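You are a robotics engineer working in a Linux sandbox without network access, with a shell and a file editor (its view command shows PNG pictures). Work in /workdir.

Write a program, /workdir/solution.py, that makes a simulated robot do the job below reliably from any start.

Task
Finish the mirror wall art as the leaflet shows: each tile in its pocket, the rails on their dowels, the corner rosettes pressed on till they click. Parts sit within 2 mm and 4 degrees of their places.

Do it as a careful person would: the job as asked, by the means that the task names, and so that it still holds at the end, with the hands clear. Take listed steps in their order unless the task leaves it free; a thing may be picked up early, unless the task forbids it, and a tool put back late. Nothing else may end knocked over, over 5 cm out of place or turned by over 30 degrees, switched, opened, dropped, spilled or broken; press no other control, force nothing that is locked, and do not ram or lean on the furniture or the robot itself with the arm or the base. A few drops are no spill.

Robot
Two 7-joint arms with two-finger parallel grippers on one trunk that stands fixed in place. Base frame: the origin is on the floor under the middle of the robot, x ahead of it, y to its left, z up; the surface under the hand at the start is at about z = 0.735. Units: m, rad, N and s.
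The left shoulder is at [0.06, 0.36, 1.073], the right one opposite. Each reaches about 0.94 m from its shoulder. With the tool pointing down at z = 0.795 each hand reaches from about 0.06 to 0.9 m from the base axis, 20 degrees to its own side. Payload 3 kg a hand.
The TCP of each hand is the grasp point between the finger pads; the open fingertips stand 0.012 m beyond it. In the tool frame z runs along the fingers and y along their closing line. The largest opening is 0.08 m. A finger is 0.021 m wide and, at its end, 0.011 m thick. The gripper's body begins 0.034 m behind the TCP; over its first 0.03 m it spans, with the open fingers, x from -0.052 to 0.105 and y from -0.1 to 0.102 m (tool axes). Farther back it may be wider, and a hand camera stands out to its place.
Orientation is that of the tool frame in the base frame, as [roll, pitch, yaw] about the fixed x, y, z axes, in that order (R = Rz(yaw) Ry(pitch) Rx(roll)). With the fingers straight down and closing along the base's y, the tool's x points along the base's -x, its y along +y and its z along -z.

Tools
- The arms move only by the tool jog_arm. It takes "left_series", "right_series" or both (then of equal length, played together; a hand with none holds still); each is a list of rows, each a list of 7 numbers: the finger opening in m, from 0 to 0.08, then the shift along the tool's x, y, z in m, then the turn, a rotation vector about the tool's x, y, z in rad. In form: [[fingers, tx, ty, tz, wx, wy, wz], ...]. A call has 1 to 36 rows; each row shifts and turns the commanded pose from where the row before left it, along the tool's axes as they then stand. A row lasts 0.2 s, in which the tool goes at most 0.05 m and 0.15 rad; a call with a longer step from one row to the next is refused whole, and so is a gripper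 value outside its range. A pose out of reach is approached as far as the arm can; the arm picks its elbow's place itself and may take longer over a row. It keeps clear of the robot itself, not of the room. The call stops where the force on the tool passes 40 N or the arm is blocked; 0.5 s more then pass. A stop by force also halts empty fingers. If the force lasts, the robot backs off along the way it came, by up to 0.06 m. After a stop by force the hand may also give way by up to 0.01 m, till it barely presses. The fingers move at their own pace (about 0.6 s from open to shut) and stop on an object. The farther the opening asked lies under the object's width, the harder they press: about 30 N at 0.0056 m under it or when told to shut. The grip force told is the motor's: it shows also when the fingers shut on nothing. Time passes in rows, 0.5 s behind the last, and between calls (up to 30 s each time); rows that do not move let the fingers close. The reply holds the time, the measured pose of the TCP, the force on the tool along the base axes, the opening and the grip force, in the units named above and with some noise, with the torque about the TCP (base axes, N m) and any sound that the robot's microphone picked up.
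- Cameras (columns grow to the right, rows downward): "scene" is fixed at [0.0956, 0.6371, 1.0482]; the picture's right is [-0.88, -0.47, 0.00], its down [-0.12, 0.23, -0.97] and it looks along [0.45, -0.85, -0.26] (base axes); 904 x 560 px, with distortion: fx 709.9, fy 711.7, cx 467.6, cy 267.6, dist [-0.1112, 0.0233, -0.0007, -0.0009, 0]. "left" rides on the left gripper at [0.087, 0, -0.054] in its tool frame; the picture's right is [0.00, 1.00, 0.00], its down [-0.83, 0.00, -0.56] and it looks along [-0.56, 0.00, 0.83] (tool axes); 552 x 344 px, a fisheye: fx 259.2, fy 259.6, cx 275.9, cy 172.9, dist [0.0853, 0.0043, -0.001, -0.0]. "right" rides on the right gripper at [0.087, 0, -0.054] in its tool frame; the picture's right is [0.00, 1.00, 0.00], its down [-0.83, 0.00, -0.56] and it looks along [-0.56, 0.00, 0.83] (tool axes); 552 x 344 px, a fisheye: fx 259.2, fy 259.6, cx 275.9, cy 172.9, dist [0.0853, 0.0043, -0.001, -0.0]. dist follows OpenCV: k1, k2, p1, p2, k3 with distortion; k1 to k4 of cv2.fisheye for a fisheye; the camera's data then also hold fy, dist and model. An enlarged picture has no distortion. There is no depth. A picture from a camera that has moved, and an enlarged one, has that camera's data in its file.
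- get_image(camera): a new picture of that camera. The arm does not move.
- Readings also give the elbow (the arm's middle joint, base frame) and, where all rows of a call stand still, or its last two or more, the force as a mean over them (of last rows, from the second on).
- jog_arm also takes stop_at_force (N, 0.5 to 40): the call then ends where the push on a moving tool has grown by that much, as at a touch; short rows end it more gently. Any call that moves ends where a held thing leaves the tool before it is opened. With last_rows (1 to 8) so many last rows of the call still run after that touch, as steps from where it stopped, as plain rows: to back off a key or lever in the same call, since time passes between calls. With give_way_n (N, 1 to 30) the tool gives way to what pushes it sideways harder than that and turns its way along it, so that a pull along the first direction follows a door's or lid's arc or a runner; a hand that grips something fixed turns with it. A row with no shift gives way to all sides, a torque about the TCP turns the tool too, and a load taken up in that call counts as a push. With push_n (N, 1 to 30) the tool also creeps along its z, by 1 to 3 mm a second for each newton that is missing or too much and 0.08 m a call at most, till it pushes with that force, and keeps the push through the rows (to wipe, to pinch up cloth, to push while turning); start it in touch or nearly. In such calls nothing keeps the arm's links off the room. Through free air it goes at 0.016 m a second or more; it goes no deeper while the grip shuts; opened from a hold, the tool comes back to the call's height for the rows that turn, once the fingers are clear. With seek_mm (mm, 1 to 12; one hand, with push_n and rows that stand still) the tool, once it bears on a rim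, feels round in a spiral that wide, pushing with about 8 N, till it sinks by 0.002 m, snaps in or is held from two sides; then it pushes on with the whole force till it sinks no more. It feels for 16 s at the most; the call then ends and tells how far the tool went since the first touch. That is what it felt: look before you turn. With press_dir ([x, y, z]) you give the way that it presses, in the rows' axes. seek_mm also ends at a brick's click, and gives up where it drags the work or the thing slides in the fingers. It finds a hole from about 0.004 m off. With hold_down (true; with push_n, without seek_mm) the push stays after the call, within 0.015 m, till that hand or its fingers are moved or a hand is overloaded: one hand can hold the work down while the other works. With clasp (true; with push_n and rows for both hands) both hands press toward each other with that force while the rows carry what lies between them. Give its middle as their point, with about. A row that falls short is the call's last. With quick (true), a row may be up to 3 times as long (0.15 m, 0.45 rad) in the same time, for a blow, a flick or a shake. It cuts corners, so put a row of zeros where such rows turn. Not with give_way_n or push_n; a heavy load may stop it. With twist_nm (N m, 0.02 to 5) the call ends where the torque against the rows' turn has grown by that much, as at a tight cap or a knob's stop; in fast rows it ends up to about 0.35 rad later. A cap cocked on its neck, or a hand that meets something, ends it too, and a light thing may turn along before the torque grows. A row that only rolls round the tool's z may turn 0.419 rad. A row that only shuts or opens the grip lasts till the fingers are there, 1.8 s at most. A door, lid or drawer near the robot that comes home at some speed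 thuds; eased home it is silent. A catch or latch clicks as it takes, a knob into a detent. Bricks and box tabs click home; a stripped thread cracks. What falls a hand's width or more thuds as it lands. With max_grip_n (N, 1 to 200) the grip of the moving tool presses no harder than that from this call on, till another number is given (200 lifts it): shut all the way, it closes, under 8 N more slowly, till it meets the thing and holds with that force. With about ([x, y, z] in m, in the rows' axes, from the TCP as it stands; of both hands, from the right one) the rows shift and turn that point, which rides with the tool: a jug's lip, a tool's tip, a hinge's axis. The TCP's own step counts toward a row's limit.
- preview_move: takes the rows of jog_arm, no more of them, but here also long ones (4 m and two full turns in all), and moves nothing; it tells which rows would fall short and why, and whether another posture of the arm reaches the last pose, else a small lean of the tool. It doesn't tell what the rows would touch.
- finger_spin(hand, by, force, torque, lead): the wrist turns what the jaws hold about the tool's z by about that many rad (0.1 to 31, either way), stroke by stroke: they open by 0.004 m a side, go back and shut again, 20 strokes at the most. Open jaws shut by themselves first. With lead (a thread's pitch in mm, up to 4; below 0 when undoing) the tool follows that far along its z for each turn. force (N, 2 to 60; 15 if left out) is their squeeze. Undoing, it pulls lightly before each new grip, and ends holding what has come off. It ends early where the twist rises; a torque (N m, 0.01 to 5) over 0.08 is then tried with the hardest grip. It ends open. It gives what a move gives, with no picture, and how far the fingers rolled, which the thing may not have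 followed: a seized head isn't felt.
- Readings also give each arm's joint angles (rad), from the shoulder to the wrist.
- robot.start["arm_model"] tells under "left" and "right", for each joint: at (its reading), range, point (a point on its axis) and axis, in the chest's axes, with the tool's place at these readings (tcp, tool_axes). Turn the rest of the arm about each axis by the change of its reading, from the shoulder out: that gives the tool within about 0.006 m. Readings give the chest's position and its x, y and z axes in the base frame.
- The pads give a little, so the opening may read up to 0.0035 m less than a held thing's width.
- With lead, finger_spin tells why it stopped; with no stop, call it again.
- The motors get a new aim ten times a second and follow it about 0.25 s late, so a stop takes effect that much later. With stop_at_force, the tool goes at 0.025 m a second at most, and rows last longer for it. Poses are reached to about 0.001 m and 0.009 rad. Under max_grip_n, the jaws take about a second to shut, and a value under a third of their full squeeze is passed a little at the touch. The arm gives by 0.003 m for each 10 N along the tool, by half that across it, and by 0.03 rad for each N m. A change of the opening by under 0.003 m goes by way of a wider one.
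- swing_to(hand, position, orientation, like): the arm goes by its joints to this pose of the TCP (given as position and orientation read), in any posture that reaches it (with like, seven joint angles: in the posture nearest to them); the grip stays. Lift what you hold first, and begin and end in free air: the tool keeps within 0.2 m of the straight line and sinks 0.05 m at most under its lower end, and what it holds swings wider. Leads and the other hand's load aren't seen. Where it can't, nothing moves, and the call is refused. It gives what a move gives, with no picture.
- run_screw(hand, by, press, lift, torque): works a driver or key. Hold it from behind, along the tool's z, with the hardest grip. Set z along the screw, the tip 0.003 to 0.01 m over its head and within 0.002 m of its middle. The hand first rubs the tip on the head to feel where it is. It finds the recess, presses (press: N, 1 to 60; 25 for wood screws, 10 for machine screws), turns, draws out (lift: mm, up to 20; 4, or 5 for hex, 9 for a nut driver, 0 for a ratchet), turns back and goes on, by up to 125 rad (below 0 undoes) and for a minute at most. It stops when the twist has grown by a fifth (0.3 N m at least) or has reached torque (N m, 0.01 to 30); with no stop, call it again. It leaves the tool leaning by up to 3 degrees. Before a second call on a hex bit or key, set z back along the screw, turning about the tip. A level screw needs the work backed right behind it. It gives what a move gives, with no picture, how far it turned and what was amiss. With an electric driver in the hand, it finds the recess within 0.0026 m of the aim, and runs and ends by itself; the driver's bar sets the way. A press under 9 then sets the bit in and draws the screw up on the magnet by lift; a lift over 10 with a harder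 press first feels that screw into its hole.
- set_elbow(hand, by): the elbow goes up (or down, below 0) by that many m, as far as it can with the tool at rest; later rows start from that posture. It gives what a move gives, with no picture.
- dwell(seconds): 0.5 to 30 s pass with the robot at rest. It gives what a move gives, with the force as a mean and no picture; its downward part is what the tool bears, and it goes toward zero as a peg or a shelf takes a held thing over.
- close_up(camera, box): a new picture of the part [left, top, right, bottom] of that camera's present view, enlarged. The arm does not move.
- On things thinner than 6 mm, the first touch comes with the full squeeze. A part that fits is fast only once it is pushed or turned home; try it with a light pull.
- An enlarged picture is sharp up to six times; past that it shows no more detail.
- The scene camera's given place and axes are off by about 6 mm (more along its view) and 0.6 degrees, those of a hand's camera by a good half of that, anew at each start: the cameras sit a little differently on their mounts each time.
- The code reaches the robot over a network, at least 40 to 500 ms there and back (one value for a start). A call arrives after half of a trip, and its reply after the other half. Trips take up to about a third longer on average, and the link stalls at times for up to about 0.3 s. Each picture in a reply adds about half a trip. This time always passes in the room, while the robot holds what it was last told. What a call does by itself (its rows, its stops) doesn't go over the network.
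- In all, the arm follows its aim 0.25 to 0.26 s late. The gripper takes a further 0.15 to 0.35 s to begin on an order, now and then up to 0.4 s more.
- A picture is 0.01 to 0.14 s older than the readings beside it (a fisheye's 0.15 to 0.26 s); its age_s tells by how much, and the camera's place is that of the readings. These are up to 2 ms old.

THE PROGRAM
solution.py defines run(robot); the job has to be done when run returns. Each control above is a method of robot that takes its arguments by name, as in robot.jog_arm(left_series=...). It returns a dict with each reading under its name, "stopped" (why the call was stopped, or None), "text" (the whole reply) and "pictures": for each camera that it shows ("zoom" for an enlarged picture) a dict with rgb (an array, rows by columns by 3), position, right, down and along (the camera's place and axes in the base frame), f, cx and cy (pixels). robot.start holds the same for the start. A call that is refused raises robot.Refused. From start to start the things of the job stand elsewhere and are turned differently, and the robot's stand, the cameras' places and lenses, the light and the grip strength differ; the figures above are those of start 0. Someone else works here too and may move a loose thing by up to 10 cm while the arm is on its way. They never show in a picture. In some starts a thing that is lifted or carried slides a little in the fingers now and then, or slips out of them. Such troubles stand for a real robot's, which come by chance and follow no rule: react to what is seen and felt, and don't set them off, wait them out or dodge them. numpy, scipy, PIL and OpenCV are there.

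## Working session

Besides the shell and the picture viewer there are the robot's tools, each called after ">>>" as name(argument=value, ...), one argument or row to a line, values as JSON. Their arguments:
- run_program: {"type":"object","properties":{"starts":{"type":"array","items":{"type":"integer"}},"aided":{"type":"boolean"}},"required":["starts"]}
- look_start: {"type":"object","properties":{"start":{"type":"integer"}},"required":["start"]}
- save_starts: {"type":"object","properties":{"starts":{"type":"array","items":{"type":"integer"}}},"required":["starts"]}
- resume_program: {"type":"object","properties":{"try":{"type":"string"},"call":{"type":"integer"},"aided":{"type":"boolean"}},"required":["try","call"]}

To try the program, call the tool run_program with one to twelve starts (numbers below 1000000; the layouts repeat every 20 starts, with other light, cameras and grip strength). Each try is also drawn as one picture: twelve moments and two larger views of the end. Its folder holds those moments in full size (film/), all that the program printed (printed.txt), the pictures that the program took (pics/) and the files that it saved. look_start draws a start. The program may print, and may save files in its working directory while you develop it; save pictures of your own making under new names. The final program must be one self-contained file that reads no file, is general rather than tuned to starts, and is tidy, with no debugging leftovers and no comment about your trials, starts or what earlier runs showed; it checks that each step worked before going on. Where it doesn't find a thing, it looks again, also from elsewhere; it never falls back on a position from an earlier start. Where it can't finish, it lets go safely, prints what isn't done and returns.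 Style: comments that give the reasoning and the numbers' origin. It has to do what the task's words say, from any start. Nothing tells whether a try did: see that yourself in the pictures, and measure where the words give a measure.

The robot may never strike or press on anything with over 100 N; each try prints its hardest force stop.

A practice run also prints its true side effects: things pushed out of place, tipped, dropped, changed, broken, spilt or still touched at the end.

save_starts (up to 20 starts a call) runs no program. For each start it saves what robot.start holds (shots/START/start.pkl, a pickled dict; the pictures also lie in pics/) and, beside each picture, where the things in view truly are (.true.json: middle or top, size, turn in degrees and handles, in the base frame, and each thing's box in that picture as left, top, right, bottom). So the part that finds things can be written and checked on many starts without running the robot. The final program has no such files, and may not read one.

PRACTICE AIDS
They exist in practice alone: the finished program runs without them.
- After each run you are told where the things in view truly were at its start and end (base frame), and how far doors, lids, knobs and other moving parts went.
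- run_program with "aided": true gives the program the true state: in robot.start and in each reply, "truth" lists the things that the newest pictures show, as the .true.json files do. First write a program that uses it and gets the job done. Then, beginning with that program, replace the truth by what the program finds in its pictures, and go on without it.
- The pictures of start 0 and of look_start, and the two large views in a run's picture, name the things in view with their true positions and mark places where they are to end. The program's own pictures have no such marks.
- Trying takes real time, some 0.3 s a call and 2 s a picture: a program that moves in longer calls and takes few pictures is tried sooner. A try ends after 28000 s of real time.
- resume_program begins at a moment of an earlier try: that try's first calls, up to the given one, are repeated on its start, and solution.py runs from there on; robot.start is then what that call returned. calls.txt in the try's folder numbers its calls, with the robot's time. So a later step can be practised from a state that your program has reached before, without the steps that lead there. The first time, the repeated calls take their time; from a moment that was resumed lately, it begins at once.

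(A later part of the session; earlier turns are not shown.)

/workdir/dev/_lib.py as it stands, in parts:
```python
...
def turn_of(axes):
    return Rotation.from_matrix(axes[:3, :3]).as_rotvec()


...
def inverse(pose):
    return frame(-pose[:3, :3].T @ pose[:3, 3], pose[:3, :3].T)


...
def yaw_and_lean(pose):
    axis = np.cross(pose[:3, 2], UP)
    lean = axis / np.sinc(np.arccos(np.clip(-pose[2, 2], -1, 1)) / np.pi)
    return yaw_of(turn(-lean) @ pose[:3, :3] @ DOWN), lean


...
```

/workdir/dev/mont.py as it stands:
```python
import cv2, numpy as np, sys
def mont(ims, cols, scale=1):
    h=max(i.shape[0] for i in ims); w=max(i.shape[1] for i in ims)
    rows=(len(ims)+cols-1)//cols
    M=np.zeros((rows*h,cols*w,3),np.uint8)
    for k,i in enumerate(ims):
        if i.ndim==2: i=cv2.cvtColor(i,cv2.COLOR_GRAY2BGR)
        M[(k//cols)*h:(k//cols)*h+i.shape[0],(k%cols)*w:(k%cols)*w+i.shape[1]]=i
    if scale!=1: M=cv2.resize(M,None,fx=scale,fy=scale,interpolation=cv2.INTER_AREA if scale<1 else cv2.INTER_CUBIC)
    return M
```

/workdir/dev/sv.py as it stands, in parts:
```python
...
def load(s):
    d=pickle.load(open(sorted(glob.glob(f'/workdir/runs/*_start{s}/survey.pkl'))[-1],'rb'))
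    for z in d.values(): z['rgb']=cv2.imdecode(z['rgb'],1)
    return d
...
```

```bash
cd /workdir; cat src/d_survey.py src/e_arm.py
```

```text
# ---------------------------------------------------------------- the table and what is on it

CELL = 1.5 * MM                                    # about one pixel of an overview
PLAN = np.stack(np.meshgrid(np.arange(0.1, 1.1, CELL), np.arange(-0.85, 0.55, CELL), [TABLE], indexing="ij"), -1)[:, :, 0]
LEAFLET = (0.42, 0.125, 0.29, 0.22)                # width, set-back and height of the top, depth of the foot
TALLEST = 40 * MM                                  # nothing loose on the table is higher than a rosette


def blue_level(views):
    """The ratio of blue to red that parts the blue table from the warm room, for this camera and light."""
    blue = np.concatenate([(view.logs[..., 2] - view.logs[..., 0]).ravel() for view in views]).clip(-0.35, 0.5)
    level = 0.0
    for _ in range(10):
        level = (blue[blue > level].mean() + blue[blue <= level].mean()) / 2
    return level


def bare_table(view, level):
    """Which pixels show the bare table. Black and silver are nearly neutral, so they are
    told by their difference from the table around them."""
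    logs = view.logs
    bare = logs[..., 2] - logs[..., 0] > level
    for _ in range(2):
        weight = bare.astype(np.float32)
        around = cv2.blur(logs * weight[..., None], (61, 61)) / (cv2.blur(weight, (61, 61))[..., None] + 1e-6)
        off = logs - around
        bare &= (off[..., 2] - off[..., 0] > -0.09) & (np.abs(off.mean(2)) < 0.4)
    return bare


def silhouette(view, points):
    """The pixels that the hull of these points covers."""
    mask = np.zeros(view.rgb.shape[:2], np.uint8)
    pixels = view.project(points).clip(-1e4, 1e4)
    return cv2.fillConvexPoly(mask, cv2.convexHull(np.rint(pixels).astype(np.int32)), 1) > 0


def in_sight(view):
    """The pixels that the fingers leave free."""
    return ~np.any([silhouette(view, solid.corners) for solid in view.fingers()], 0)


def lay_flat(view, mask):
    """A mask of pixels as a mask on the plan of the table."""
    return cv2.remap(mask.astype(np.uint8), view.project(PLAN).astype(np.float32), None, cv2.INTER_NEAREST) > 0


class Room:
    """The table's edges, the wall at its right end and the leaflets, from a set of overviews."""

    def __init__(self, views):
        self.level = blue_level(views)
        seen = np.any([lay_flat(view, in_sight(view)) for view in views], 0)
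        bare = np.any([lay_flat(view, in_sight(view) & bare_table(view, self.level)) for view in views], 0)
        labels, _ = ndimage.label(cv2.morphologyEx(bare.astype(np.uint8), cv2.MORPH_OPEN, np.ones((3, 3))))
        sizes = np.bincount(labels[labels > 0])
        table = labels == sizes.argmax()
        # Parts hide the table's edges in places, so the outermost rows and columns count.
        self.front = np.percentile(PLAN[table.argmax(0)[table.any(0)], 0, 0], 30) - CELL / 2
        self.end = np.percentile(PLAN[0, table.argmax(1)[table.any(1)], 1], 25) - CELL / 2
        self.top = (PLAN[..., 0] > self.front) & (PLAN[..., 1] > self.end)
        self.bare, self.seen = bare & self.top, seen
        self.wall = block((-1, 2), (self.end - 0.5, self.end), (0, 2))
        self.leaflets = []

    def panel_guess(self):
        """Where a covered patch of the panel's size has bare table all round it."""
        covered = cv2.resize(np.where(self.seen & self.top, 1.0 - 2 * self.bare, 0).astype(np.float32), None,
                             fx=0.5, fy=0.5, interpolation=cv2.INTER_AREA)
        axis = np.arange(-70, 71) * 2 * CELL
        spots = np.stack(np.meshgrid(axis, axis, [TABLE], indexing="ij"), -1)[:, :, 0]
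        best = -np.inf, None
        for yaw in np.radians(np.arange(-180, 0, 3)):
            out = (np.abs(carry(inverse(flat(0, 0, yaw)), spots)[..., :2]) - np.array(BASE[:2]) * MM).max(-1)
            inner, rim = out < 0, (out > 3 * MM) & (out < 18 * MM)
            scores = cv2.filter2D(covered, -1, (inner / inner.sum() - rim / rim.sum()).astype(np.float32),
                                  borderType=cv2.BORDER_CONSTANT)
            row, column = np.unravel_index(scores.argmax(), scores.shape)
            if scores.max() > best[0]:
                best = scores.max(), flat(*PLAN[2 * row, 2 * column, :2] + CELL / 2, yaw)
        return best[1]

    def find_leaflets(self, panel):
        """A leaflet's lower edge is a long straight line with bare table before it and none behind it."""
        depth = int(0.06 / CELL)
        covered = ~self.bare & self.seen & ~near_panel(panel, PLAN, 0.03)
        behind = ndimage.minimum_filter1d(covered | ~self.seen, depth, axis=0, origin=-(depth // 2))
        points = PLAN[1:][behind[1:] & covered[1:] & self.bare[:-1]]
        self.leaflets, (width, back, height, foot) = [], LEAFLET
        while len(points):
            votes = []
            for yaw in np.radians(np.arange(-25, 25, 0.25)):
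                offsets = np.sort(points @ heading(yaw))
                counts = np.searchsorted(offsets, offsets + 3 * CELL) - np.arange(len(offsets))
                votes.append((counts.max(), yaw, offsets[counts.argmax()] + 1.5 * CELL))
            count, yaw, offset = max(votes)
            if count * CELL < 0.08:
                break
            edge = flat(*(offset * heading(yaw))[:2], yaw)
            local = carry(inverse(edge), points)
            on_line = np.flatnonzero(np.abs(local[:, 0]) < 3 * CELL)
            on_line = on_line[local[on_line, 1].argsort()]
            run = max(np.split(on_line, np.flatnonzero(np.diff(local[on_line, 1]) > 0.05) + 1), key=len)
            ends = local[run[[0, -1]], 1]
            points = np.delete(points, run, 0)
            if len(run) * CELL < 0.08:
                continue
            # What is missing of its width lies at the end that is out of sight, or else at either.
            hidden = np.array([not self.has(self.seen, carry(edge, (0, end + side * 0.02, 0)))
                               for end, side in zip(ends, (-1, 1))])
            missing = max(0.0, width - (ends[1] - ends[0]))
            ends += np.array([-1, 1]) * (missing * hidden if hidden.any() else min(missing, 0.04))
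            corners = [(x, y, z) for y in ends for x, z in ((-2 * MM, 0), (back, height), (foot, height), (foot, 0))]
            self.leaflets.append(Solid(carry(edge, corners)))

    @staticmethod
    def has(mask, points):
        """Looks points up in a mask on the plan."""
        cells = np.rint((np.asarray(points)[..., :2] - PLAN[0, 0, :2]) / CELL).astype(int)
        cells = cells.clip(0, np.array(mask.shape) - 1)
        return mask[cells[..., 0], cells[..., 1]]


def near_panel(panel, points, margin):
    return (np.abs(carry(inverse(panel), points)[..., :2]) < np.array(BASE[:2]) * MM + margin).all(-1)


class Thing:
    """Something loose on the table. Its shape is a guess until a close look has made it sure."""

    def __init__(self, spot, guesses, solids=None):
        self.spot, self.guesses, self.sure, self.looks = np.asarray(spot), guesses, False, 0
        self.match, self.shape, self.pose = guesses[0] if guesses else (0.0, None, None)
        self.solids = solids or [solid.at(self.pose) for solid in self.shape.solids]


def colour_odds(view, shape, pose):
    """What the colour takes off a match. The mirror tops may show anything, so it counts only mildly."""
    logs, corners = view.logs, carry(pose, shape.corners)
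    inner = silhouette(view, corners)
    around = silhouette(view, corners.mean(0) + 1.8 * (corners - corners.mean(0))) & ~inner
    if inner.sum() < 20 or around.sum() < 20:
        return 0.0
    off = logs[inner] - np.median(logs[around], 0)
    gold = np.clip((-np.percentile(off[:, 2] - off[:, 0], 10) - 0.45) / 0.2, 0, 1)
    dark = np.clip((-np.percentile(off.mean(1), 35) - 0.1) / 0.4, 0, 1)
    return {"gold": 0.15 * (1 - gold), "black": 0.15 * gold + 0.08 * (1 - dark),
            "silver": 0.15 * gold + 0.08 * dark}[shape.colour]


def identify(view, shapes, spot, radius, yaw=0.0, swing=np.pi):
    """The likeliest shapes and poses of the thing near a spot, as (match, shape, pose)."""
    found = []
    for _, group in itertools.groupby(shapes, lambda shape: shape.kind):
        found += search(view, list(group), spot, radius, yaw, swing)
    return sorted([(match - colour_odds(view, shape, pose), shape, pose) for match, shape, pose in found],
                  key=lambda item: -item[0])


def find_things(views, room, panel, shapes, known=()):
    """Explains every patch of the overviews that is not bare table, the best seen first."""
    patches = []
    for view in views:
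        spots = view.on_level(np.indices(view.rgb.shape[1::-1]).T, TABLE)
        free = in_sight(view) & (spots[..., 0] > room.front + 2 * MM) & (spots[..., 1] > room.end + 2 * MM)
        for solid in room.leaflets + [solid.at(panel) for solid in PANEL.solids]:
            free &= ~ndimage.binary_dilation(silhouette(view, solid.corners), iterations=3)
        mask = ndimage.binary_fill_holes(free & ~bare_table(view, room.level))
        mask = cv2.morphologyEx(mask.astype(np.uint8), cv2.MORPH_OPEN, np.ones((5, 5)))
        labels, count = ndimage.label(mask)
        cut = ndimage.binary_dilation(~in_sight(view), iterations=3, border_value=1)
        for label in range(1, count + 1):
            patch = labels == label
            slant = apart(spots[patch].mean(0), view.camera[:3, 3])
            patches.append((slant + (patch & cut).any(), view, patch))
    things = list(known)
    for _, view, patch in sorted(patches, key=lambda item: item[0]):
        for _ in range(4):
            for thing in things:
                if view.inside(view.project(thing.spot), -150):
                    outline = silhouette(view, np.vstack([solid.corners for solid in thing.solids]))
                    patch = patch & (cv2.dilate(outline.astype(np.uint8), np.ones((9, 9))) == 0)
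            labels, count = ndimage.label(cv2.morphologyEx(patch.astype(np.uint8), cv2.MORPH_OPEN, np.ones((7, 7))))
            if not count:
                break
            largest = labels == np.bincount(labels[labels > 0]).argmax()
            if largest.sum() * ((view.camera[2, 3] - TABLE) / view.f) ** 2 < 250 * MM ** 2:   # under half the least tile
                break
            things.append(explain(view, largest, shapes))
    return things


def explain(view, patch, shapes):
    """The thing that makes a patch of pixels, or the best part of it."""
    points = view.on_level(np.argwhere(patch)[:, ::-1], TABLE + 10 * MM)
    middle, (_, axes) = points.mean(0), np.linalg.eigh(np.cov(points[:, :2].T))
    width, length = np.ptp(points[:, :2] @ axes, axis=0)
    rails = [shape for shape in shapes if shape.kind == "rail"]
    if length > 0.12 and rails:
        extra = max(0.0, width - 0.03)             # two rails may have run together
        guesses = identify(view, rails, middle, 12 * MM + extra / 2, np.arctan2(*axes[::-1, 1]), 0.06 + extra / length)
    else:
        radius = min(10 * MM + max(0.0, length - 0.07) / 2, 0.04)
        guesses = identify(view, [shape for shape in shapes if shape.kind != "rail"], middle, radius)

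    def overlap(shape, pose):
        outline = silhouette(view, carry(pose, shape.corners))
        return (outline & patch).sum() / (outline | patch).sum()

    # The other kit's parts match some edges of ours, but not their whole outline.
    guesses = sorted([(match - 0.5 * max(0.0, 0.75 - overlap(shape, pose)), shape, pose)
                      for match, shape, pose in guesses], key=lambda item: -item[0])
    if guesses and guesses[0][0] > 0.55:
        return Thing(guesses[0][2][:3, 3], guesses)
    hull = points[ConvexHull(points[:, :2]).vertices, :2]
    return Thing(middle, guesses, [Solid(np.vstack([ring(hull, TABLE), ring(hull, TABLE + TALLEST)]))])


# ---------------------------------------------------------------- the arms

OPEN, TIP = 0.08, 12 * MM                          # widest opening; fingertips beyond the TCP
DOWN = np.diag([-1.0, 1.0, -1.0])                  # fingers down, camera toward the robot
# The hand in the tool's frame, from the robot's description and the pictures of it.
HAND = [block((-0.025, 0.025), ys, (-0.105, -0.034)) for ys in ((-0.104, 0), (0, 0.104))] + [
    block((-0.052, 0), (-0.017, 0.017), (-0.08, -0.043)),                       # box opposite the camera
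    Solid([(x, y, z) for y in (-0.016, 0.016)                                   # camera and its bracket
           for x, z in ((0.106, -0.066), (0.091, -0.046), (0.084, -0.081), (0.02, -0.055), (0.02, -0.105))]),
    block((-0.044, 0.044), (-0.09, 0.044), (-0.16, -0.105)),                    # flange
    Solid(np.vstack([ring(circle(0.07, 8), z) for z in (-0.16, -0.28)])),       # wrist
]


def hand_pose(position, yaw, lean=(0, 0, 0)):
    """The tool pointing down, turned by yaw, then leaned by a level rotation vector."""
    return frame(position, turn(lean) @ turn(UP * yaw) @ DOWN)


def toward(bearing, angle):
    """The lean that points the fingers along a bearing."""
    return np.cross(heading(bearing), UP) * angle


def yaw_and_lean(pose):
    axis = np.cross(pose[:3, 2], UP)
    lean = axis / np.sinc(np.arccos(np.clip(-pose[2, 2], -1, 1)) / np.pi)
    return yaw_of(turn(-lean) @ pose[:3, :3] @ DOWN), lean


def camera_pose(target, distance, yaw, pitch):
    """The tool's pose at which its camera looks at a point from a distance."""
    pose = hand_pose((0, 0, 0), yaw, toward(yaw + np.pi, pitch))
    return shifted(pose, target - carry(pose @ MOUNT, (0, 0, distance)))


def clearance(solids, obstacles, enough=0.03):
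    """The least gap between two sets of solids, counted up to enough."""
    least = enough
    for solid in solids:
        low, high = solid.box
        for other in obstacles:
            if max((other.box[0] - high).max(), (low - other.box[1]).max()) < least:
                least = min(least, solid.gap(other))
    return least


class Arm:
    """One arm: its newest readings, its moves, and its camera."""

    def __init__(self, robot, side):
        self.robot, self.side = robot, side
        model = robot.start["arm_model"][side]
        self.shoulder = np.add(model["point"][0], robot.start["chest position"])
        # The last joint turns the tool about its z; this is its range, counted as a yaw from above.
        self.yaws = np.sort(np.array(model["range"][6]) * np.sign(model["axis"][6][2]))
        self.mount, self.calibrated, self.grip = MOUNT, False, OPEN
        self.read(robot.start)
        self.lens = robot.start["pictures"][side]
        # A picture's own pose is steadier than a reading, but may sit a little off from it.
        self.offset = self.pose[:3, 3] - self.tool_of(self.lens)[:3, 3]

    def read(self, reply):
        self.pose = frame(reply[self.side + "_position"],
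                          Rotation.from_euler("xyz", reply[self.side + "_orientation"]).as_matrix())
        self.opening = reply[self.side + "_grip_width"]
        self.force = np.array(reply.get(self.side + "_mean force", reply[self.side + "_ft_force"]))
        self.reply, self.stopped = reply, reply.get("stopped")
        return reply

    @property
    def position(self):
        return self.pose[:3, 3]

    def wrist_yaw(self, pose):
        """The tool's yaw as the last joint has it, counted through that joint's range."""
        bearing = np.arctan2(*(pose[:3, 3] - self.shoulder)[1::-1])
        return wrap(yaw_and_lean(pose)[0] - bearing - self.yaws.mean()) + self.yaws.mean()

    def slack(self, pose):
        """How much reach is left. The wrist joints meet 0.207 m behind the TCP and 0.088 m to
        its side, and the stretched arm is 0.719 m long (from the arm's model)."""
        back = self.shoulder - carry(pose, (0, 0, -0.207))
        along = back @ pose[:3, 2]
        return 0.719 - np.hypot(along, np.sqrt(back @ back - along ** 2) - 0.088)

    def reaches(self, pose):
        """The yaw margin covers the elbow's swing, which the arm chooses itself."""
        return self.slack(pose) > 0.012 and self.yaws[0] + 0.4 < self.wrist_yaw(pose) < self.yaws[1] - 0.4

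    def between(self, start, goal, step=0.045, swing=0.14):
        """Poses on the straight way to a goal, turning the way that the last joint allows."""
        (yaw, lean), (goal_yaw, goal_lean) = yaw_and_lean(start), yaw_and_lean(goal)
        by = wrap(goal_yaw - yaw)
        by += 2 * np.pi * np.round((self.wrist_yaw(goal) - self.wrist_yaw(start) - by) / (2 * np.pi))
        way = goal[:3, 3] - start[:3, 3]
        count = int(max(np.linalg.norm(way) / step, (abs(by) + np.linalg.norm(goal_lean - lean)) / swing)) + 1
        return [hand_pose(start[:3, 3] + way * share, yaw + by * share, lean + (goal_lean - lean) * share)
                for share in np.arange(1, count + 1) / count]

    def rows(self, poses):
        steps = [inverse(a) @ b for a, b in zip([self.pose] + poses, poses)]
        return [[float(value) for value in (self.grip, *step[:3, 3], *turn_of(step))] for step in steps]

    def jog(self, rows, **options):
        return self.read(self.robot.jog_arm(**{self.side + "_series": rows}, **options))

    def move(self, *goals, step=0.045, rest=2, **options):
        """Goes through the goals; False if something stopped it. Rows of rest let the arm settle."""
        poses = []
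        for goal in goals:
            poses += self.between(poses[-1] if poses else self.pose, goal, step)
        rows = self.rows(poses + poses[-1:] * rest)
        for first in range(0, len(rows), 36):
            if self.jog(rows[first:first + 36], **options)["stopped"]:
                return False
        return True

    def settle(self, goal):
        """The joints stick by some tenths of a mm, so the rest of the way is asked for again."""
        for _ in range(6):
            error = inverse(self.pose) @ goal
            if np.linalg.norm(error[:2, 3]) < 0.2 * MM and abs(error[2, 3]) < 0.6 * MM and abs(turn_of(error)[2]) < 0.004:
                return
            self.move(goal, rest=1)

    def fingers(self, opening, **options):
        self.grip = float(np.clip(opening, 0, OPEN))
        return self.jog(self.rows([self.pose] * 3), **options)

    @staticmethod
    def tool_of(picture):
        axes = turn(turn_of(np.column_stack([picture[key] for key in ("right", "down", "along")])))
        return frame(picture["position"], axes) @ inverse(MOUNT)

    def look(self, points=None):
        """An enlarged picture that holds these points, or the widest that is of use."""
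        lens, box = self.lens, (126, 0, 426, 290)
        if points is not None:
            seen = carry(inverse(self.pose @ self.mount), points)
            out = np.hypot(seen[:, 0], seen[:, 1]) + 1e-9
            angle = np.arctan2(out, seen[:, 2])
            radius = angle * np.polyval([*lens["dist"][3::-1], 1], angle ** 2)
            pixels = (lens["cx"], lens["cy"]) + lens["f"] * seen[:, :2] * (radius / out)[:, None]
            size = np.array(lens["rgb"].shape[1::-1]) - 1
            box = (*(pixels.min(0) - 2).clip(0, size - 20), *(pixels.max(0) + 2).clip(20, size))
        picture = self.robot.close_up(camera=self.side, box=[int(edge) for edge in box])["pictures"]["zoom"]
        return View(picture, shifted(self.tool_of(picture), self.offset), self.mount, self.opening)
```

```bash
cd /workdir; cat dev/lib.py dev/mk.sh dev/xbase.py dev/x1.py dev/x2.py
```

```text
import glob,os,sys,pickle
_src=''.join(open(f).read() for f in sorted(glob.glob('/workdir/src/[a-y]_*.py')))
open('/workdir/dev/_lib.py','w').write(_src)
from _lib import *
import sv
from mont import mont
def mk(z,mount=None):
    cam=frame(z['position'],turn(turn_of(np.c_[z['right'],z['down'],z['along']])))
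    return View(z,cam@inverse(MOUNT),MOUNT.copy() if mount is None else mount,0.08)
def draw(view,items,scale=1):
    im=cv2.resize(view.rgb[:,:,::-1].astype(np.uint8),None,fx=scale,fy=scale,interpolation=cv2.INTER_CUBIC)
    for model,pose,*c in items:
        for e in (view.project(carry(pose,view.open_edges(model,pose)))+.5)*scale-.5:
            a,b=e[0]*.7+e[1]*.3,e[0]*.3+e[1]*.7
            cv2.line(im,tuple(np.rint(a*16).astype(int)),tuple(np.rint(b*16).astype(int)),c[0] if c else (0,0,255),1,cv2.LINE_AA,4)
    return im[::-1,::-1].copy()
STARTS=[0,1,3,8,22,24,25,26,27,29,31,32,33,34,35,36]
def ld(path):
    z=pickle.load(open(path,'rb')); z['rgb']=cv2.imdecode(z['rgb'],1); return View(z,z['tool'],z['mount'],z['opening']),z
def six(T): return np.r_[T[:3,3]*1e3,np.degrees(turn_of(T))].round(2)
#!/bin/bash
# experiment build: library + helpers + experiment
cat /workdir/src/[a-y]_*.py /workdir/dev/xbase.py /workdir/dev/$1.py > /workdir/solution.py && python3 -c "import ast;ast.parse(open('/workdir/solution.py').read())"

import pickle
def log(*a):
    with open('log.txt','a') as f: print(*[np.round(x,2).tolist() if isinstance(x,np.ndarray) else (round(float(x),3) if isinstance(x,(float,np.floating)) else x) for x in a],file=f)
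def six(T): return np.r_[T[:3,3]*1e3,np.degrees(turn_of(T))]
def keep(name,view,**k):
    pickle.dump(dict(rgb=cv2.imencode('.png',view.rgb.astype(np.uint8))[1],f=view.f,cx=view.centre[0]+.5,cy=view.centre[1]+.5,tool=view.tool,mount=view.mount,opening=view.opening,**k),open(name+'.pkl','wb'))
def things_of(r):
    T=r['truth']; return T if isinstance(T,list) else T['things']
def tname(t):
    if 'tile' in t['name']: return f"{t['name'].split()[0]} tile {t['size'][0]*1e3:.0f} x {t['size'][1]*1e3:.0f}"
    if 'rail' in t['name']: return t['name'].split()[0]+' rail'
    return 'rosette' if 'rosette' in t['name'] else t['name']
def setup(robot):
    L,R=Arm(robot,'left'),Arm(robot,'right'); T=things_of(robot.start)
    t=[t for t in T if 'panel' in t['name']][0]; P=flat(*t['centre'][:2],np.radians(t['yaw']))
    L.move(hand_pose([*L.position[:2],1.12],0),hand_pose([0.40,0.45,1.2],0))
    S=[]
    for yaw,pitch,d in [(0,0.55,0.3),(1.57,0.1,0.26),(0,0.1,0.22),(-1.3,0.45,0.26)]:
        R.move(camera_pose(P[:3,3]+[0,0,.02],d,yaw,pitch),rest=4); v=R.look(carry(P,ring(rectangle(.135,.1),.02)))
        p,m=fit_pose(v,PANEL,P,sliding(.01,.05,.01,.02),sliding(.015,.03,.016)); S.append((v,p)); log('cal',m,v.f)
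    R.mount,P,res=calibrate(S); log('res',res,six(P))
    return L,R,T,P

def run(robot):
    L,R,T,P=setup(robot)
    rows=R.rows([R.pose@nudge([0,0,.01,0,0,0])]); log(robot.preview_move(right_series=rows+[[.08,-.9,0,0,0,0,0],[.08,.9,0,0,0,0,0],[.08,0,0,0,0,0,3.],[.08,0,0,0,0,0,2.]]))
    R.move(hand_pose([P[0,3],P[1,3],.86],0)); placed=[]
    for k,(step,sh,seat) in enumerate(SEATS[:10]):
        t=[t for t in T if tname(t)==sh.name][0]; c=np.array(t['centre'])
        if apart(c,R.shoulder)>.76 or c[0]>P[0,3]+.15: continue
        R.grip=0.06
        R.move(hand_pose([c[0],c[1],.825],0)); v=R.look(c+ring(rectangle(.045,.045),0))
        m,s2,pose=identify(v,SHAPES[:10],c,.012)[0]; log(sh.name,'|',s2.name,m)
        if s2 is not sh: continue
        opts=[pose@hand_pose([0,0,.0188],y) for y in (0,np.pi)]
        opts=[g for g in opts if R.reaches(g) and R.reaches(P@seat@inverse(pose)@g)]
        if not opts: log('no option'); continue
        g=opts[0]; R.grip=sh.width+.012
        R.move(shifted(g,UP*.06),shifted(g,UP*.02)); R.move(g,stop_at_force=5,rest=0); log('down',R.stopped,six(inverse(g)@R.pose))
        R.settle(g); R.fingers(0); log('grip',R.opening*1e3,R.reply['right_grip_force'],R.force,six(inverse(g)@R.pose))
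        held=inverse(R.pose)@pose; held=inverse(inverse(held)); 
        h0=inverse(hand_pose([0,0,.0188],0 if held[0,0]<0 else np.pi)); h0[[0,2],3]=held[[0,2],3]
        goal=P@seat@inverse(h0)
        R.move(shifted(R.pose,UP*.07),shifted(goal,UP*.055),shifted(goal,UP*.019),rest=3)
        v=R.look(carry(R.pose,ring(rectangle(.05,.045),.025))); keep(f'h{k}',v,held=h0,P=P,k=k,placed=list(placed))
        a,ma=fit_pose(v,sh,v.tool@h0,[.002,.0005,.0003,.005,.005,.01],[.003,0,0,0,0,0],covers=[])
        b,mb=fit_pose(v,sh,v.tool@h0,[.003,.001,.003,.02,.05,.02],[.003,0,.003,0,.06,0],covers=[])
        cov=v.fingers()+[x.at(a) for x in sh.solids]+[x.at(P@SEATS[j][2]) for j in placed for x in SEATS[j][1].solids]
        P2,mp=fit_pose(v,PANEL,P,sliding(.001,.005,.0003),sliding(.002,0),covers=cov)
        log(' f',v.f,'tight',ma,six(inverse(v.tool@h0)@a),'free',mb,six(inverse(v.tool@h0)@b),'panel',mp,six(inverse(P)@P2))
        held=inverse(v.tool)@a; goal=P2@seat@inverse(held)
        R.move(shifted(goal,UP*.007),step=.005); t0=R.reply['time']; e0=six(inverse(shifted(goal,UP*.007))@R.pose); R.settle(shifted(goal,UP*.007))
        log(' above',e0,six(inverse(shifted(goal,UP*.007))@R.pose),R.reply['time']-t0)
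        R.move(shifted(goal,-UP*.001),step=.001,stop_at_force=4,rest=0); log(' in',R.stopped,six(inverse(goal)@R.pose),R.force)
        if (R.pose-goal)[2,3]>.0015:
            R.jog(R.rows([R.pose]*3),push_n=6,seek_mm=3); log(' seek',R.reply['text'][:400],six(inverse(goal)@R.pose))
        R.fingers(sh.width+.004); log(' open',R.opening*1e3,R.force); R.move(shifted(R.pose,UP*.06)); placed.append(k)
    R.move(camera_pose(P[:3,3],.25,0,.3)); v=R.look(carry(P,ring(rectangle(.135,.1),.02))); keep('end',v,P=P,placed=placed)

def run(robot):
    L,R=Arm(robot,'left'),Arm(robot,'right')
    L.move(hand_pose([*L.position[:2],1.12],0),hand_pose([0.40,0.45,1.2],0))
    data=[]
    for pos,yaw in (([.5,-.25,.86],1.76),([.36,-.16,.86],1.76)):
        R.move(hand_pose(pos,yaw),rest=5); C=hand_pose(pos,yaw)
        def st(tag,d,n=1):
            nonlocal C
            R.jog([[.08,*d]]*n+[[.08,0,0,0,0,0,0]]); 
            for _ in range(n): C=C@nudge(np.array(d,float))
            data.append((tag,C,R.pose,R.reply['right_joint angles'],R.reply['time']))
        for _ in range(4): st('rest',[0]*6)
        for ax,dd in ((0,.0002),(1,.0002),(5,.002)):
            for sg,n in ((1,8),(-1,14),(1,6)):
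                for _ in range(n): st(f'ax{ax}',np.eye(6)[ax]*sg*dd)
        for sg in (1,1,1,-1,-1,1,1): st('z',np.eye(6)[2]*.001*sg,4)
    pickle.dump(data,open('data.pkl','wb'))
```

```bash
cd /workdir/dev; cat > an13.py <<'E'
from lib import *
d=pickle.load(open('../runs/013_start22/data.pkl','rb'))
np.set_printoptions(suppress=True,linewidth=200,precision=2)
half=len(d)//2
for part in (d[:half],):
    C0=part[0][1]; q0=np.array(part[0][3])
    for tag,C,M,q,t in part:
        c=inverse(C0)@C; m=inverse(C0)@M
        print(tag,np.r_[c[:3,3]*1e3,turn_of(c)[2]*1e3],'|',m[:3,3]*1e3,(turn_of(m)*1e3).round(1),'|',((np.array(q)-q0)*1e3).round().astype(int))
E
python3 an13.py
```

```text
rest [0. 0. 0. 0.] | [-1.02  0.52  0.2 ] [-3.6 -0.   0.4] | [0 0 0 0 0 0 0]
rest [0. 0. 0. 0.] | [-1.02  0.52  0.2 ] [-3.6 -0.   0.4] | [0 0 0 0 0 0 0]
rest [0. 0. 0. 0.] | [-1.    0.42  0.2 ] [-3.6 -0.   0.4] | [0 0 0 0 0 0 0]
rest [0. 0. 0. 0.] | [-1.02  0.52  0.2 ] [-3.6 -0.   0.4] | [0 0 0 0 0 0 0]
ax0 [ 0.2 -0.   0.   0. ] | [-1.02  0.52  0.2 ] [-3.6 -0.   0.4] | [0 0 0 0 0 0 0]
ax0 [0.4 0.  0.  0. ] | [-0.14 -0.33  0.2 ] [-3.6 -0.   0.4] | [-1  2  0 -2  0  2 -2]
ax0 [ 0.6 -0.   0.   0. ] | [-0.14 -0.33  0.2 ] [-3.6 -0.   0.4] | [-1  2  0 -2  0  2 -2]
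ax0 [0.8 0.  0.  0. ] | [0.44 0.9  0.2 ] [-3.6 -0.   0.4] | [-3 -2  0  2  2  0 -3]
ax0 [ 1. -0.  0.  0.] | [0.34 0.88 0.2 ] [-3.6 -0.   0.4] | [-3 -2  0  2  0  0 -3]
ax0 [1.2 0.  0.  0. ] | [0.34 0.88 0.2 ] [-3.6 -0.   0.4] | [-1 -2  0  2  0  0 -3]
ax0 [ 1.4 -0.   0.   0. ] | [0.34 0.88 0.2 ] [-3.6 -0.   0.4] | [-3 -2  0  2  0  0 -3]
ax0 [1.6 0.  0.  0. ] | [1.   0.09 0.2 ] [-3.6 -0.   0.4] | [-3  0 -2  0  0  2 -5]
ax0 [ 1.4 -0.   0.   0. ] | [1.22 0.03 1.1 ] [-3.6 -0.   0.4] | [-3  3 -2  0  0 -2 -5]
ax0 [1.2 0.  0.  0. ] | [1.3  0.15 0.2 ] [-3.6 -0.   0.4] | [-3  0 -2  0  0  0 -5]
ax0 [ 1. -0.  0.  0.] | [1.3  0.15 0.2 ] [-3.6 -0.   0.4] | [-3  0 -2  0  0  2 -5]
ax0 [0.8 0.  0.  0. ] | [1.3  0.15 0.2 ] [-3.6 -0.   0.4] | [-3  0 -2  0  0  2 -5]
ax0 [ 0.6 -0.   0.   0. ] | [1.3  0.15 0.2 ] [-3.6 -0.   0.4] | [-3  0 -2  0  0  2 -5]
ax0 [0.4 0.  0.  0. ] | [1.3  0.15 0.2 ] [-3.6 -0.   0.4] | [-3  0 -2  0  0  2 -5]
ax0 [ 0.2 -0.   0.   0. ] | [0.36 0.78 0.1 ] [-3.6 -0.   0.4] | [-3 -2  0  2  0  0 -3]
ax0 [0. 0. 0. 0.] | [0.46 0.8  0.1 ] [-3.6 -0.   0.4] | [-3  0  0  2  0  0 -3]
ax0 [-0.2  0.   0.   0. ] | [0.46 0.8  0.1 ] [-3.6 -0.   0.4] | [-3 -2  0  2  0  0 -3]
ax0 [-0.4  0.   0.   0. ] | [-0.42  1.14  1.2 ] [-3.6 -0.   0.4] | [-1  2  0  4  0 -3  0]
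ax0 [-0.6  0.   0.   0. ] | [-0.51  0.51  0.9 ] [-3.6 -0.   0.4] | [-1  2  0  2  0 -2  0]
ax0 [-0.8  0.   0.   0. ] | [-0.51  0.51  0.8 ] [-3.6 -0.   0.4] | [-1  2  0  2  0 -2  0]
ax0 [-1.  0.  0.  0.] | [-0.51  0.51  0.8 ] [-3.6 -0.   0.4] | [-1  2  0  2  0 -2  0]
ax0 [-1.2  0.   0.   0. ] | [-0.51  0.51  0.9 ] [-3.6 -0.   0.4] | [-1  2  0  2  0 -2  0]
ax0 [-1.  0.  0.  0.] | [-1.12 -0.52  0.9 ] [-3.6 -0.   0.4] | [ 0  3  0 -2  0  0  2]
ax0 [-0.8  0.   0.   0. ] | [-1.04 -0.4   0.9 ] [-3.6 -0.   0.4] | [ 0  3  0 -2  0  0  2]
ax0 [-0.6  0.   0.   0. ] | [-1.04 -0.4   0.9 ] [-3.6 -0.   0.4] | [ 0  3  0 -2  0  0  2]
ax0 [-0.4  0.   0.   0. ] | [-0.6  0.5  1.1] [-3.6 -0.   0.4] | [-1  2  0  2  0 -2  0]
ax0 [-0.2  0.   0.   0. ] | [-0.6  0.5  1. ] [-3.6 -0.   0.4] | [-1  2  0  2  0 -2  0]
ax0 [0. 0. 0. 0.] | [0.2  0.04 1.1 ] [-3.6 -0.   0.4] | [-3  3  0  0  0 -2 -2]
ax1 [0.  0.2 0.  0. ] | [0.2  0.04 1.1 ] [-3.6 -0.   0.4] | [-3  3  0  0  0 -2 -2]
ax1 [0.  0.4 0.  0. ] | [0.4  0.59 1.2 ] [-3.6 -0.   0.4] | [-3  2  0  2  0 -2 -3]
ax1 [0.  0.6 0.  0. ] | [0.4  0.59 1.3 ] [-3.6 -0.   0.4] | [-3  2  0  2  0 -2 -3]
ax1 [0.  0.8 0.  0. ] | [0.4  0.59 1.2 ] [-3.6 -0.   0.4] | [-3  2  0  2  0 -2 -3]
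ax1 [0. 1. 0. 0.] | [-0.44  1.24  1.2 ] [-3.6 -0.   0.4] | [-1  0  0  4  0 -3  0]
ax1 [0.  1.2 0.  0. ] | [-0.42  1.14  1.2 ] [-3.6 -0.   0.4] | [-1  0  0  4  0 -3  0]
ax1 [0.  1.4 0.  0. ] | [-0.42  1.14  1.2 ] [-3.6 -0.   0.4] | [-1  0  0  4  0 -3  0]
ax1 [0.  1.6 0.  0. ] | [0.18 2.27 1.1 ] [-3.6 -0.   0.4] | [-3 -2  0  7  0 -3 -2]
ax1 [0.  1.4 0.  0. ] | [-0.18  1.49  1.  ] [-3.6 -0.   0.4] | [-1  0  0  4  0 -2 -2]
ax1 [0.  1.2 0.  0. ] | [-0.09  1.51  0.9 ] [-3.6 -0.   0.4] | [-1  0  0  4  0 -2 -2]
ax1 [0. 1. 0. 0.] | [-0.09  1.51  0.9 ] [-3.6 -0.   0.4] | [-1  0  0  4  0 -2 -2]
ax1 [0.  0.8 0.  0. ] | [-0.09  1.51  0.9 ] [-3.6 -0.   0.4] | [-1  0  0  4  0 -2 -2]
ax1 [0.  0.6 0.  0. ] | [-0.09  1.51  0.9 ] [-3.6 -0.   0.4] | [-1  0  0  4  0 -2 -2]
ax1 [0.  0.4 0.  0. ] | [-0.52  0.61  0.9 ] [-3.6 -0.   0.4] | [-1  2  0  2  0 -2  0]
ax1 [0.  0.2 0.  0. ] | [-0.52  0.61  0.9 ] [-3.6 -0.   0.4] | [-1  2  0  2  0 -2  0]
ax1 [0. 0. 0. 0.] | [ 0.23 -0.16  0.9 ] [-3.6 -0.   0.4] | [-3  3  0  0  0 -2 -2]
ax1 [ 0.  -0.2  0.   0. ] | [ 0.14 -0.18  0.9 ] [-3.6 -0.   0.4] | [-3  3  0  0  0 -2 -2]
ax1 [ 0.  -0.4  0.   0. ] | [ 0.14 -0.18  0.9 ] [-3.6 -0.   0.4] | [-3  3  0  0  0 -2 -2]
ax1 [ 0.  -0.6  0.   0. ] | [-0.46 -0.8   0.9 ] [-3.6 -0.   0.4] | [-1  5  0 -3 -2  0  0]
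ax1 [ 0.  -0.8  0.   0. ] | [-0.38 -0.68  0.9 ] [-3.6 -0.   0.4] | [-1  5  0 -3  0  0  0]
ax1 [ 0. -1.  0.  0.] | [-0.36 -0.78 -0.3 ] [-3.6 -0.   0.4] | [-1  2  0 -3  0  2 -2]
ax1 [ 0.  -1.2  0.   0. ] | [-0.36 -0.78 -0.3 ] [-3.6 -0.   0.4] | [-1  2  0 -3  0  2 -2]
ax1 [ 0. -1.  0.  0.] | [-0.36 -0.78 -0.3 ] [-3.6 -0.   0.4] | [-1  2  0 -3  0  2 -2]
ax1 [ 0.  -0.8  0.   0. ] | [-0.36 -0.78 -0.3 ] [-3.6 -0.   0.4] | [-1  2  0 -3  0  2 -2]
ax1 [ 0.  -0.6  0.   0. ] | [-0.16 -0.74  1.  ] [-3.6 -0.   0.4] | [-1  5  0 -3  0  0  0]
ax1 [ 0.  -0.4  0.   0. ] | [-0.16 -0.74  1.  ] [-3.6 -0.   0.4] | [-1  5  0 -3  0  0  0]
ax1 [ 0.  -0.2  0.   0. ] | [ 0.12 -0.08  1.  ] [-3.6 -0.   0.4] | [-3  3  0  0  0 -2 -2]
ax1 [0. 0. 0. 0.] | [ 0.12 -0.08  1.  ] [-3.6 -0.   0.4] | [-3  3  0  0  0 -2 -2]
ax5 [0. 0. 0. 2.] | [ 0.12 -0.08  1.  ] [-3.6 -0.   0.4] | [-3  3  0  0  0 -2 -2]
ax5 [0. 0. 0. 4.] | [ 0.12 -0.08  1.  ] [-3.6 -0.   0.4] | [-3  3  0  0  0 -2 -2]
ax5 [0. 0. 0. 6.] | [ 0.12 -0.08  1.  ] [-3.6 -0.   0.4] | [-3  3  0  0  0 -2 -2]
ax5 [0. 0. 0. 8.] | [ 0.12 -0.08  1.  ] [-3.6 -0.   9.4] | [-1  3  0  0  0 -2  7]
ax5 [ 0.  0.  0. 10.] | [ 0.12 -0.08  1.  ] [-3.6 -0.   9.4] | [-1  3  0  0  0 -2  7]
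ax5 [ 0.  0.  0. 12.] | [-0.78  0.36  0.9 ] [-3.6 -0.   9.4] | [-1  2  0  2  0 -2  9]
ax5 [ 0.  0.  0. 14.] | [-0.68  0.38  0.9 ] [-3.6 -0.   9.4] | [-1  2  0  0  0 -2  9]
ax5 [ 0.  0.  0. 16.] | [0.29 0.06 0.8 ] [-3.6 -0.   9.4] | [-1  3  0 -2  0 -2  7]
ax5 [ 0.  0.  0. 14.] | [0.28 0.15 0.9 ] [-3.6 -0.   9.4] | [-1  3  0  0  0 -2  7]
ax5 [ 0.  0.  0. 12.] | [0.28 0.15 0.9 ] [-3.6 -0.   9.4] | [-1  3  0  0  0 -2  7]
ax5 [ 0.  0.  0. 10.] | [0.29 0.06 0.8 ] [-3.6 -0.   9.4] | [-1  3  0  0  0 -2  7]
ax5 [0. 0. 0. 8.] | [0.28 0.15 0.8 ] [-3.6 -0.   9.4] | [-1  3  0  0  0 -2  7]
ax5 [0. 0. 0. 6.] | [-0.68  0.38  0.9 ] [-3.6 -0.   9.4] | [-1  2  0  2  0 -2  9]
ax5 [0. 0. 0. 4.] | [-0.57  0.3   0.8 ] [-3.6 -0.   0.4] | [-1  2  2  0  0 -2  0]
ax5 [0. 0. 0. 2.] | [-0.57  0.3   0.8 ] [-3.6 -0.   0.4] | [-1  2  2  0  0 -2  0]
ax5 [0. 0. 0. 0.] | [0.1  0.02 0.7 ] [-3.6 -0.   0.4] | [-3  3  0 -2  0  0 -2]
ax5 [ 0.  0.  0. -2.] | [0.1  0.02 0.7 ] [-3.6 -0.   0.4] | [-3  3  0  0  0 -2 -2]
ax5 [ 0.  0.  0. -4.] | [0.1  0.02 0.7 ] [-3.6 -0.   0.4] | [-3  3  0  0  0 -2 -2]
ax5 [ 0.  0.  0. -6.] | [0.1  0.02 0.7 ] [-3.6  0.  -7.6] | [ -3   3   2   0  -2  -2 -10]
ax5 [ 0.  0.  0. -8.] | [0.1  0.02 0.7 ] [-3.6  0.  -7.6] | [ -3   3   2   0  -2  -2 -10]
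ax5 [  0.   0.   0. -10.] | [0.1  0.02 0.7 ] [-3.6  0.  -7.6] | [ -3   3   2   0   0  -2 -10]
ax5 [  0.   0.   0. -12.] | [0.1  0.02 0.7 ] [-3.6  0.  -7.6] | [ -3   3   2   0  -2  -2 -10]
ax5 [  0.   0.   0. -10.] | [-0.62  0.59  0.7 ] [-3.6  0.  -7.6] | [-3  2  2  2 -2 -2 -8]
ax5 [ 0.  0.  0. -8.] | [-0.51  0.51  0.7 ] [-3.6  0.  -7.6] | [-3  2  2  0  0 -2 -8]
ax5 [ 0.  0.  0. -6.] | [-0.51  0.51  0.7 ] [-3.6  0.  -7.6] | [-3  2  2  0  0 -2 -8]
ax5 [ 0.  0.  0. -4.] | [-0.51  0.51  0.7 ] [-3.6  0.  -7.6] | [-3  2  2  0  0 -2 -8]
ax5 [ 0.  0.  0. -2.] | [-0.51  0.51  0.7 ] [-3.6  0.  -7.6] | [-3  2  2  0  0 -2 -8]
ax5 [0. 0. 0. 0.] | [-0.51  0.51  0.7 ] [-3.6 -0.   1.4] | [-1  2  2  0  0 -2  0]
z [0. 0. 4. 0.] | [-0.72  0.57  4.6 ] [-3.6 -0.   1.4] | [ -1  12   0   0  -4 -12   2]
z [0. 0. 8. 0.] | [0.37 0.17 8.8 ] [-3.6 -0.   1.4] | [ -3  24  -2  -2  -7 -23   2]
z [ 0.  0. 12.  0.] | [ 0.36  0.27 13.2 ] [-3.6 -0.   1.4] | [ -1  37  -3  -2 -11 -35   5]
z [0. 0. 8. 0.] | [ 0.14 -0.18  9.1 ] [-3.6 -0.   1.4] | [ -3  26   0  -2  -7 -23   4]
z [0. 0. 4. 0.] | [ 0.15 -0.28  4.4 ] [-3.6 -0.   1.4] | [ -3  14   0  -2  -4 -10   0]
z [0. 0. 8. 0.] | [-0.88  0.34  7.9 ] [-3.6 -0.   1.4] | [ -3  23   0   0  -7 -21   5]
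z [ 0.  0. 12.  0.] | [-0.39 -0.08 12.2 ] [-3.6 -0.   1.4] | [ -3  35  -2  -3 -11 -31   7]
```

```bash
cd /workdir/dev; cat > an13.py <<'E'
from lib import *
d=pickle.load(open('../runs/013_start22/data.pkl','rb'))
np.set_printoptions(suppress=True,linewidth=200,precision=2)
half=len(d)//2
last=None
for part in (d[:half],d[half:]):
    for tag,C,M,q,t in part:
        key=np.r_[M[:3,3]*1e3,Rotation.from_matrix(M[:3,:3]).as_euler('xyz',degrees=True)]
        if last is not None and np.abs(key-last).max()<.25: continue
        last=key
        print(tag,C[:3,3]*1e3,np.degrees(yaw_and_lean(C)[0]).round(2),'|',key)
E
python3 an13.py
```

```text
rest [ 500. -250.  860.] 100.84 | [ 499.3  -249.1   859.8   179.79    0.    -79.18]
ax0 [ 500.08 -250.39  860.  ] 100.84 | [ 500.3  -249.8   859.8   179.79    0.    -79.18]
ax0 [ 500.15 -250.79  860.  ] 100.84 | [ 499.2  -250.6   859.8   179.79    0.    -79.18]
ax0 [ 500.3  -251.57  860.  ] 100.84 | [ 500.1  -251.    859.8   179.79    0.    -79.18]
ax0 [ 500.26 -251.38  860.  ] 100.84 | [ 500.2  -251.2   858.9   179.79    0.    -79.18]
ax0 [ 500.23 -251.18  860.  ] 100.84 | [ 500.1  -251.3   859.8   179.79    0.    -79.18]
ax0 [ 500.04 -250.2   860.  ] 100.84 | [ 499.3  -250.5   859.9   179.79    0.    -79.18]
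ax0 [ 499.92 -249.61  860.  ] 100.84 | [ 498.8  -249.8   858.8   179.79    0.    -79.18]
ax0 [ 499.89 -249.41  860.  ] 100.84 | [ 499.4  -249.6   859.1   179.79    0.    -79.18]
ax0 [ 499.81 -249.02  860.  ] 100.84 | [ 500.3  -248.8   859.1   179.79    0.    -79.18]
ax0 [ 499.92 -249.61  860.  ] 100.84 | [ 499.4  -249.5   858.9   179.79    0.    -79.18]
ax0 [ 500. -250.  860.] 100.84 | [ 500.   -250.2   858.9   179.79    0.    -79.18]
ax1 [ 499.61 -250.08  860.  ] 100.84 | [ 499.5  -250.5   858.8   179.79    0.    -79.18]
ax1 [ 499.02 -250.19  860.  ] 100.84 | [ 498.7  -249.8   858.8   179.79    0.    -79.18]
ax1 [ 498.43 -250.3   860.  ] 100.84 | [ 497.8  -250.6   858.9   179.79    0.    -79.18]
ax1 [ 498.62 -250.26  860.  ] 100.84 | [ 498.5  -250.1   859.    179.79    0.    -79.18]
ax1 [ 499.61 -250.08  860.  ] 100.84 | [ 499.3  -249.6   859.1   179.79    0.    -79.18]
ax1 [ 500. -250.  860.] 100.84 | [ 500.2  -250.2   859.1   179.79    0.    -79.18]
ax1 [ 500.59 -249.89  860.  ] 100.84 | [ 500.7  -249.4   859.1   179.79    0.    -79.18]
ax1 [ 500.98 -249.81  860.  ] 100.84 | [ 500.7  -249.5   860.3   179.79    0.    -79.18]
ax1 [ 500.59 -249.89  860.  ] 100.84 | [ 500.7  -249.7   859.    179.79    0.    -79.18]
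ax1 [ 500.2  -249.96  860.  ] 100.84 | [ 500.1  -250.1   859.    179.79    0.    -79.18]
ax5 [ 500. -250.  860.] 100.38 | [ 500.1  -250.1   859.    179.79   -0.    -79.7 ]
ax5 [ 500. -250.  860.] 100.15 | [ 499.5  -249.3   859.1   179.79   -0.    -79.7 ]
ax5 [ 500. -250.  860.] 99.92 | [ 500.   -250.3   859.2   179.79   -0.    -79.7 ]
ax5 [ 500. -250.  860.] 100.5 | [ 499.5  -249.4   859.1   179.79   -0.    -79.7 ]
ax5 [ 500. -250.  860.] 100.61 | [ 499.6  -249.5   859.2   179.79    0.    -79.18]
ax5 [ 500. -250.  860.] 100.84 | [ 500.   -250.1   859.3   179.79    0.    -79.18]
ax5 [ 500. -250.  860.] 101.18 | [ 500.   -250.1   859.3   179.79    0.    -78.72]
ax5 [ 500. -250.  860.] 101.41 | [ 499.3  -249.5   859.3   179.79    0.    -78.72]
ax5 [ 500. -250.  860.] 100.84 | [ 499.4  -249.6   859.3   179.79    0.    -79.24]
z [ 500. -250.  856.] 100.84 | [ 499.3  -249.4   855.4   179.79    0.    -79.24]
z [ 500. -250.  852.] 100.84 | [ 499.9  -250.4   851.2   179.79    0.    -79.24]
z [ 500. -250.  848.] 100.84 | [ 499.8  -250.4   846.8   179.79    0.    -79.24]
z [ 500. -250.  852.] 100.84 | [ 500.2  -250.1   850.9   179.79    0.    -79.24]
z [ 500. -250.  856.] 100.84 | [ 500.3  -250.1   855.6   179.79    0.    -79.24]
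z [ 500. -250.  852.] 100.84 | [ 499.5  -249.2   852.1   179.79    0.    -79.24]
z [ 500. -250.  848.] 100.84 | [ 500.   -249.6   847.8   179.79    0.    -79.24]
rest [ 360. -160.  860.] 100.84 | [ 358.6  -161.4   859.2  -179.79    0.11  -79.01]
ax0 [ 360.19 -160.98  860.  ] 100.84 | [ 359.4  -161.9   859.1  -179.79    0.11  -79.01]
ax0 [ 360.11 -160.59  860.  ] 100.84 | [ 360.1  -161.4   859.   -179.79    0.11  -79.01]
ax0 [ 360.04 -160.2   860.  ] 100.84 | [ 359.2  -160.5   859.3  -179.79    0.11  -79.01]
ax0 [ 359.81 -159.02  860.  ] 100.84 | [ 358.7  -159.9   859.2  -179.79    0.    -79.01]
ax0 [ 359.77 -158.82  860.  ] 100.84 | [ 359.3  -159.1   859.1  -179.79    0.    -79.01]
ax0 [ 359.81 -159.02  860.  ] 100.84 | [ 358.7  -159.9   859.2  -179.79    0.11  -79.01]
ax0 [ 359.89 -159.41  860.  ] 100.84 | [ 359.   -159.6   859.6  -179.79    0.11  -79.01]
ax0 [ 359.96 -159.8   860.  ] 100.84 | [ 359.6  -160.3   859.5  -179.79    0.11  -79.01]
ax1 [ 359.61 -160.08  860.  ] 100.84 | [ 358.8  -160.8   859.6  -179.79    0.11  -79.01]
ax1 [ 359.02 -160.19  860.  ] 100.84 | [ 358.5  -160.4   859.6  -179.79    0.    -79.01]
ax1 [ 358.62 -160.26  860.  ] 100.84 | [ 358.1  -161.1   859.6  -179.79    0.11  -79.01]
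ax1 [ 358.82 -160.23  860.  ] 100.84 | [ 358.   -161.1   858.6  -179.79    0.11  -79.01]
ax1 [ 359.02 -160.19  860.  ] 100.84 | [ 358.9  -160.4   858.6  -179.79    0.11  -79.01]
ax1 [ 359.41 -160.11  860.  ] 100.84 | [ 358.7  -160.6   859.7  -179.79    0.11  -79.01]
ax1 [ 359.8  -160.04  860.  ] 100.84 | [ 359.4  -161.5   859.6  -179.79    0.11  -79.01]
ax1 [ 360.39 -159.92  860.  ] 100.84 | [ 359.7  -161.1   859.2  -179.79    0.11  -79.01]
ax5 [ 360. -160.  860.] 100.5 | [ 359.7  -161.1   859.1  -179.79    0.11  -79.47]
ax5 [ 360. -160.  860.] 100.04 | [ 358.9  -161.1   859.1  -179.79    0.11  -79.98]
ax5 [ 360. -160.  860.] 99.92 | [ 358.8  -160.8   859.2  -179.79    0.11  -79.98]
ax5 [ 360. -160.  860.] 100.27 | [ 358.8  -160.8   859.2  -179.79    0.    -79.53]
ax5 [ 360. -160.  860.] 100.5 | [ 359.5  -160.1   859.2  -179.79    0.    -79.53]
ax5 [ 360. -160.  860.] 100.73 | [ 359.5  -160.1   859.2  -179.79    0.    -79.01]
ax5 [ 360. -160.  860.] 101.3 | [ 359.5  -160.1   859.2  -179.79    0.    -78.38]
ax5 [ 360. -160.  860.] 101.41 | [ 359.   -160.7   859.2  -179.79    0.11  -78.5 ]
ax5 [ 360. -160.  860.] 101.07 | [ 359.   -160.7   859.2  -179.79    0.    -79.01]
ax5 [ 360. -160.  860.] 100.96 | [ 359.7  -160.    859.2  -179.79    0.    -79.01]
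z [ 360. -160.  856.] 100.84 | [ 359.3  -160.3   854.6  -179.79    0.11  -79.01]
z [ 360. -160.  852.] 100.84 | [ 359.3  -160.3   850.8  -179.79    0.    -79.01]
z [ 360. -160.  848.] 100.84 | [ 359.3  -160.5   847.2  -179.79    0.    -79.01]
z [ 360. -160.  852.] 100.84 | [ 359.3  -160.4   851.3  -179.79    0.11  -79.01]
z [ 360. -160.  856.] 100.84 | [ 359.2  -160.3   855.2  -179.79    0.    -79.01]
z [ 360. -160.  852.] 100.84 | [ 359.4  -160.5   851.7  -179.79    0.11  -79.01]
z [ 360. -160.  848.] 100.84 | [ 359.3  -160.6   847.4  -179.79    0.    -79.01]
```

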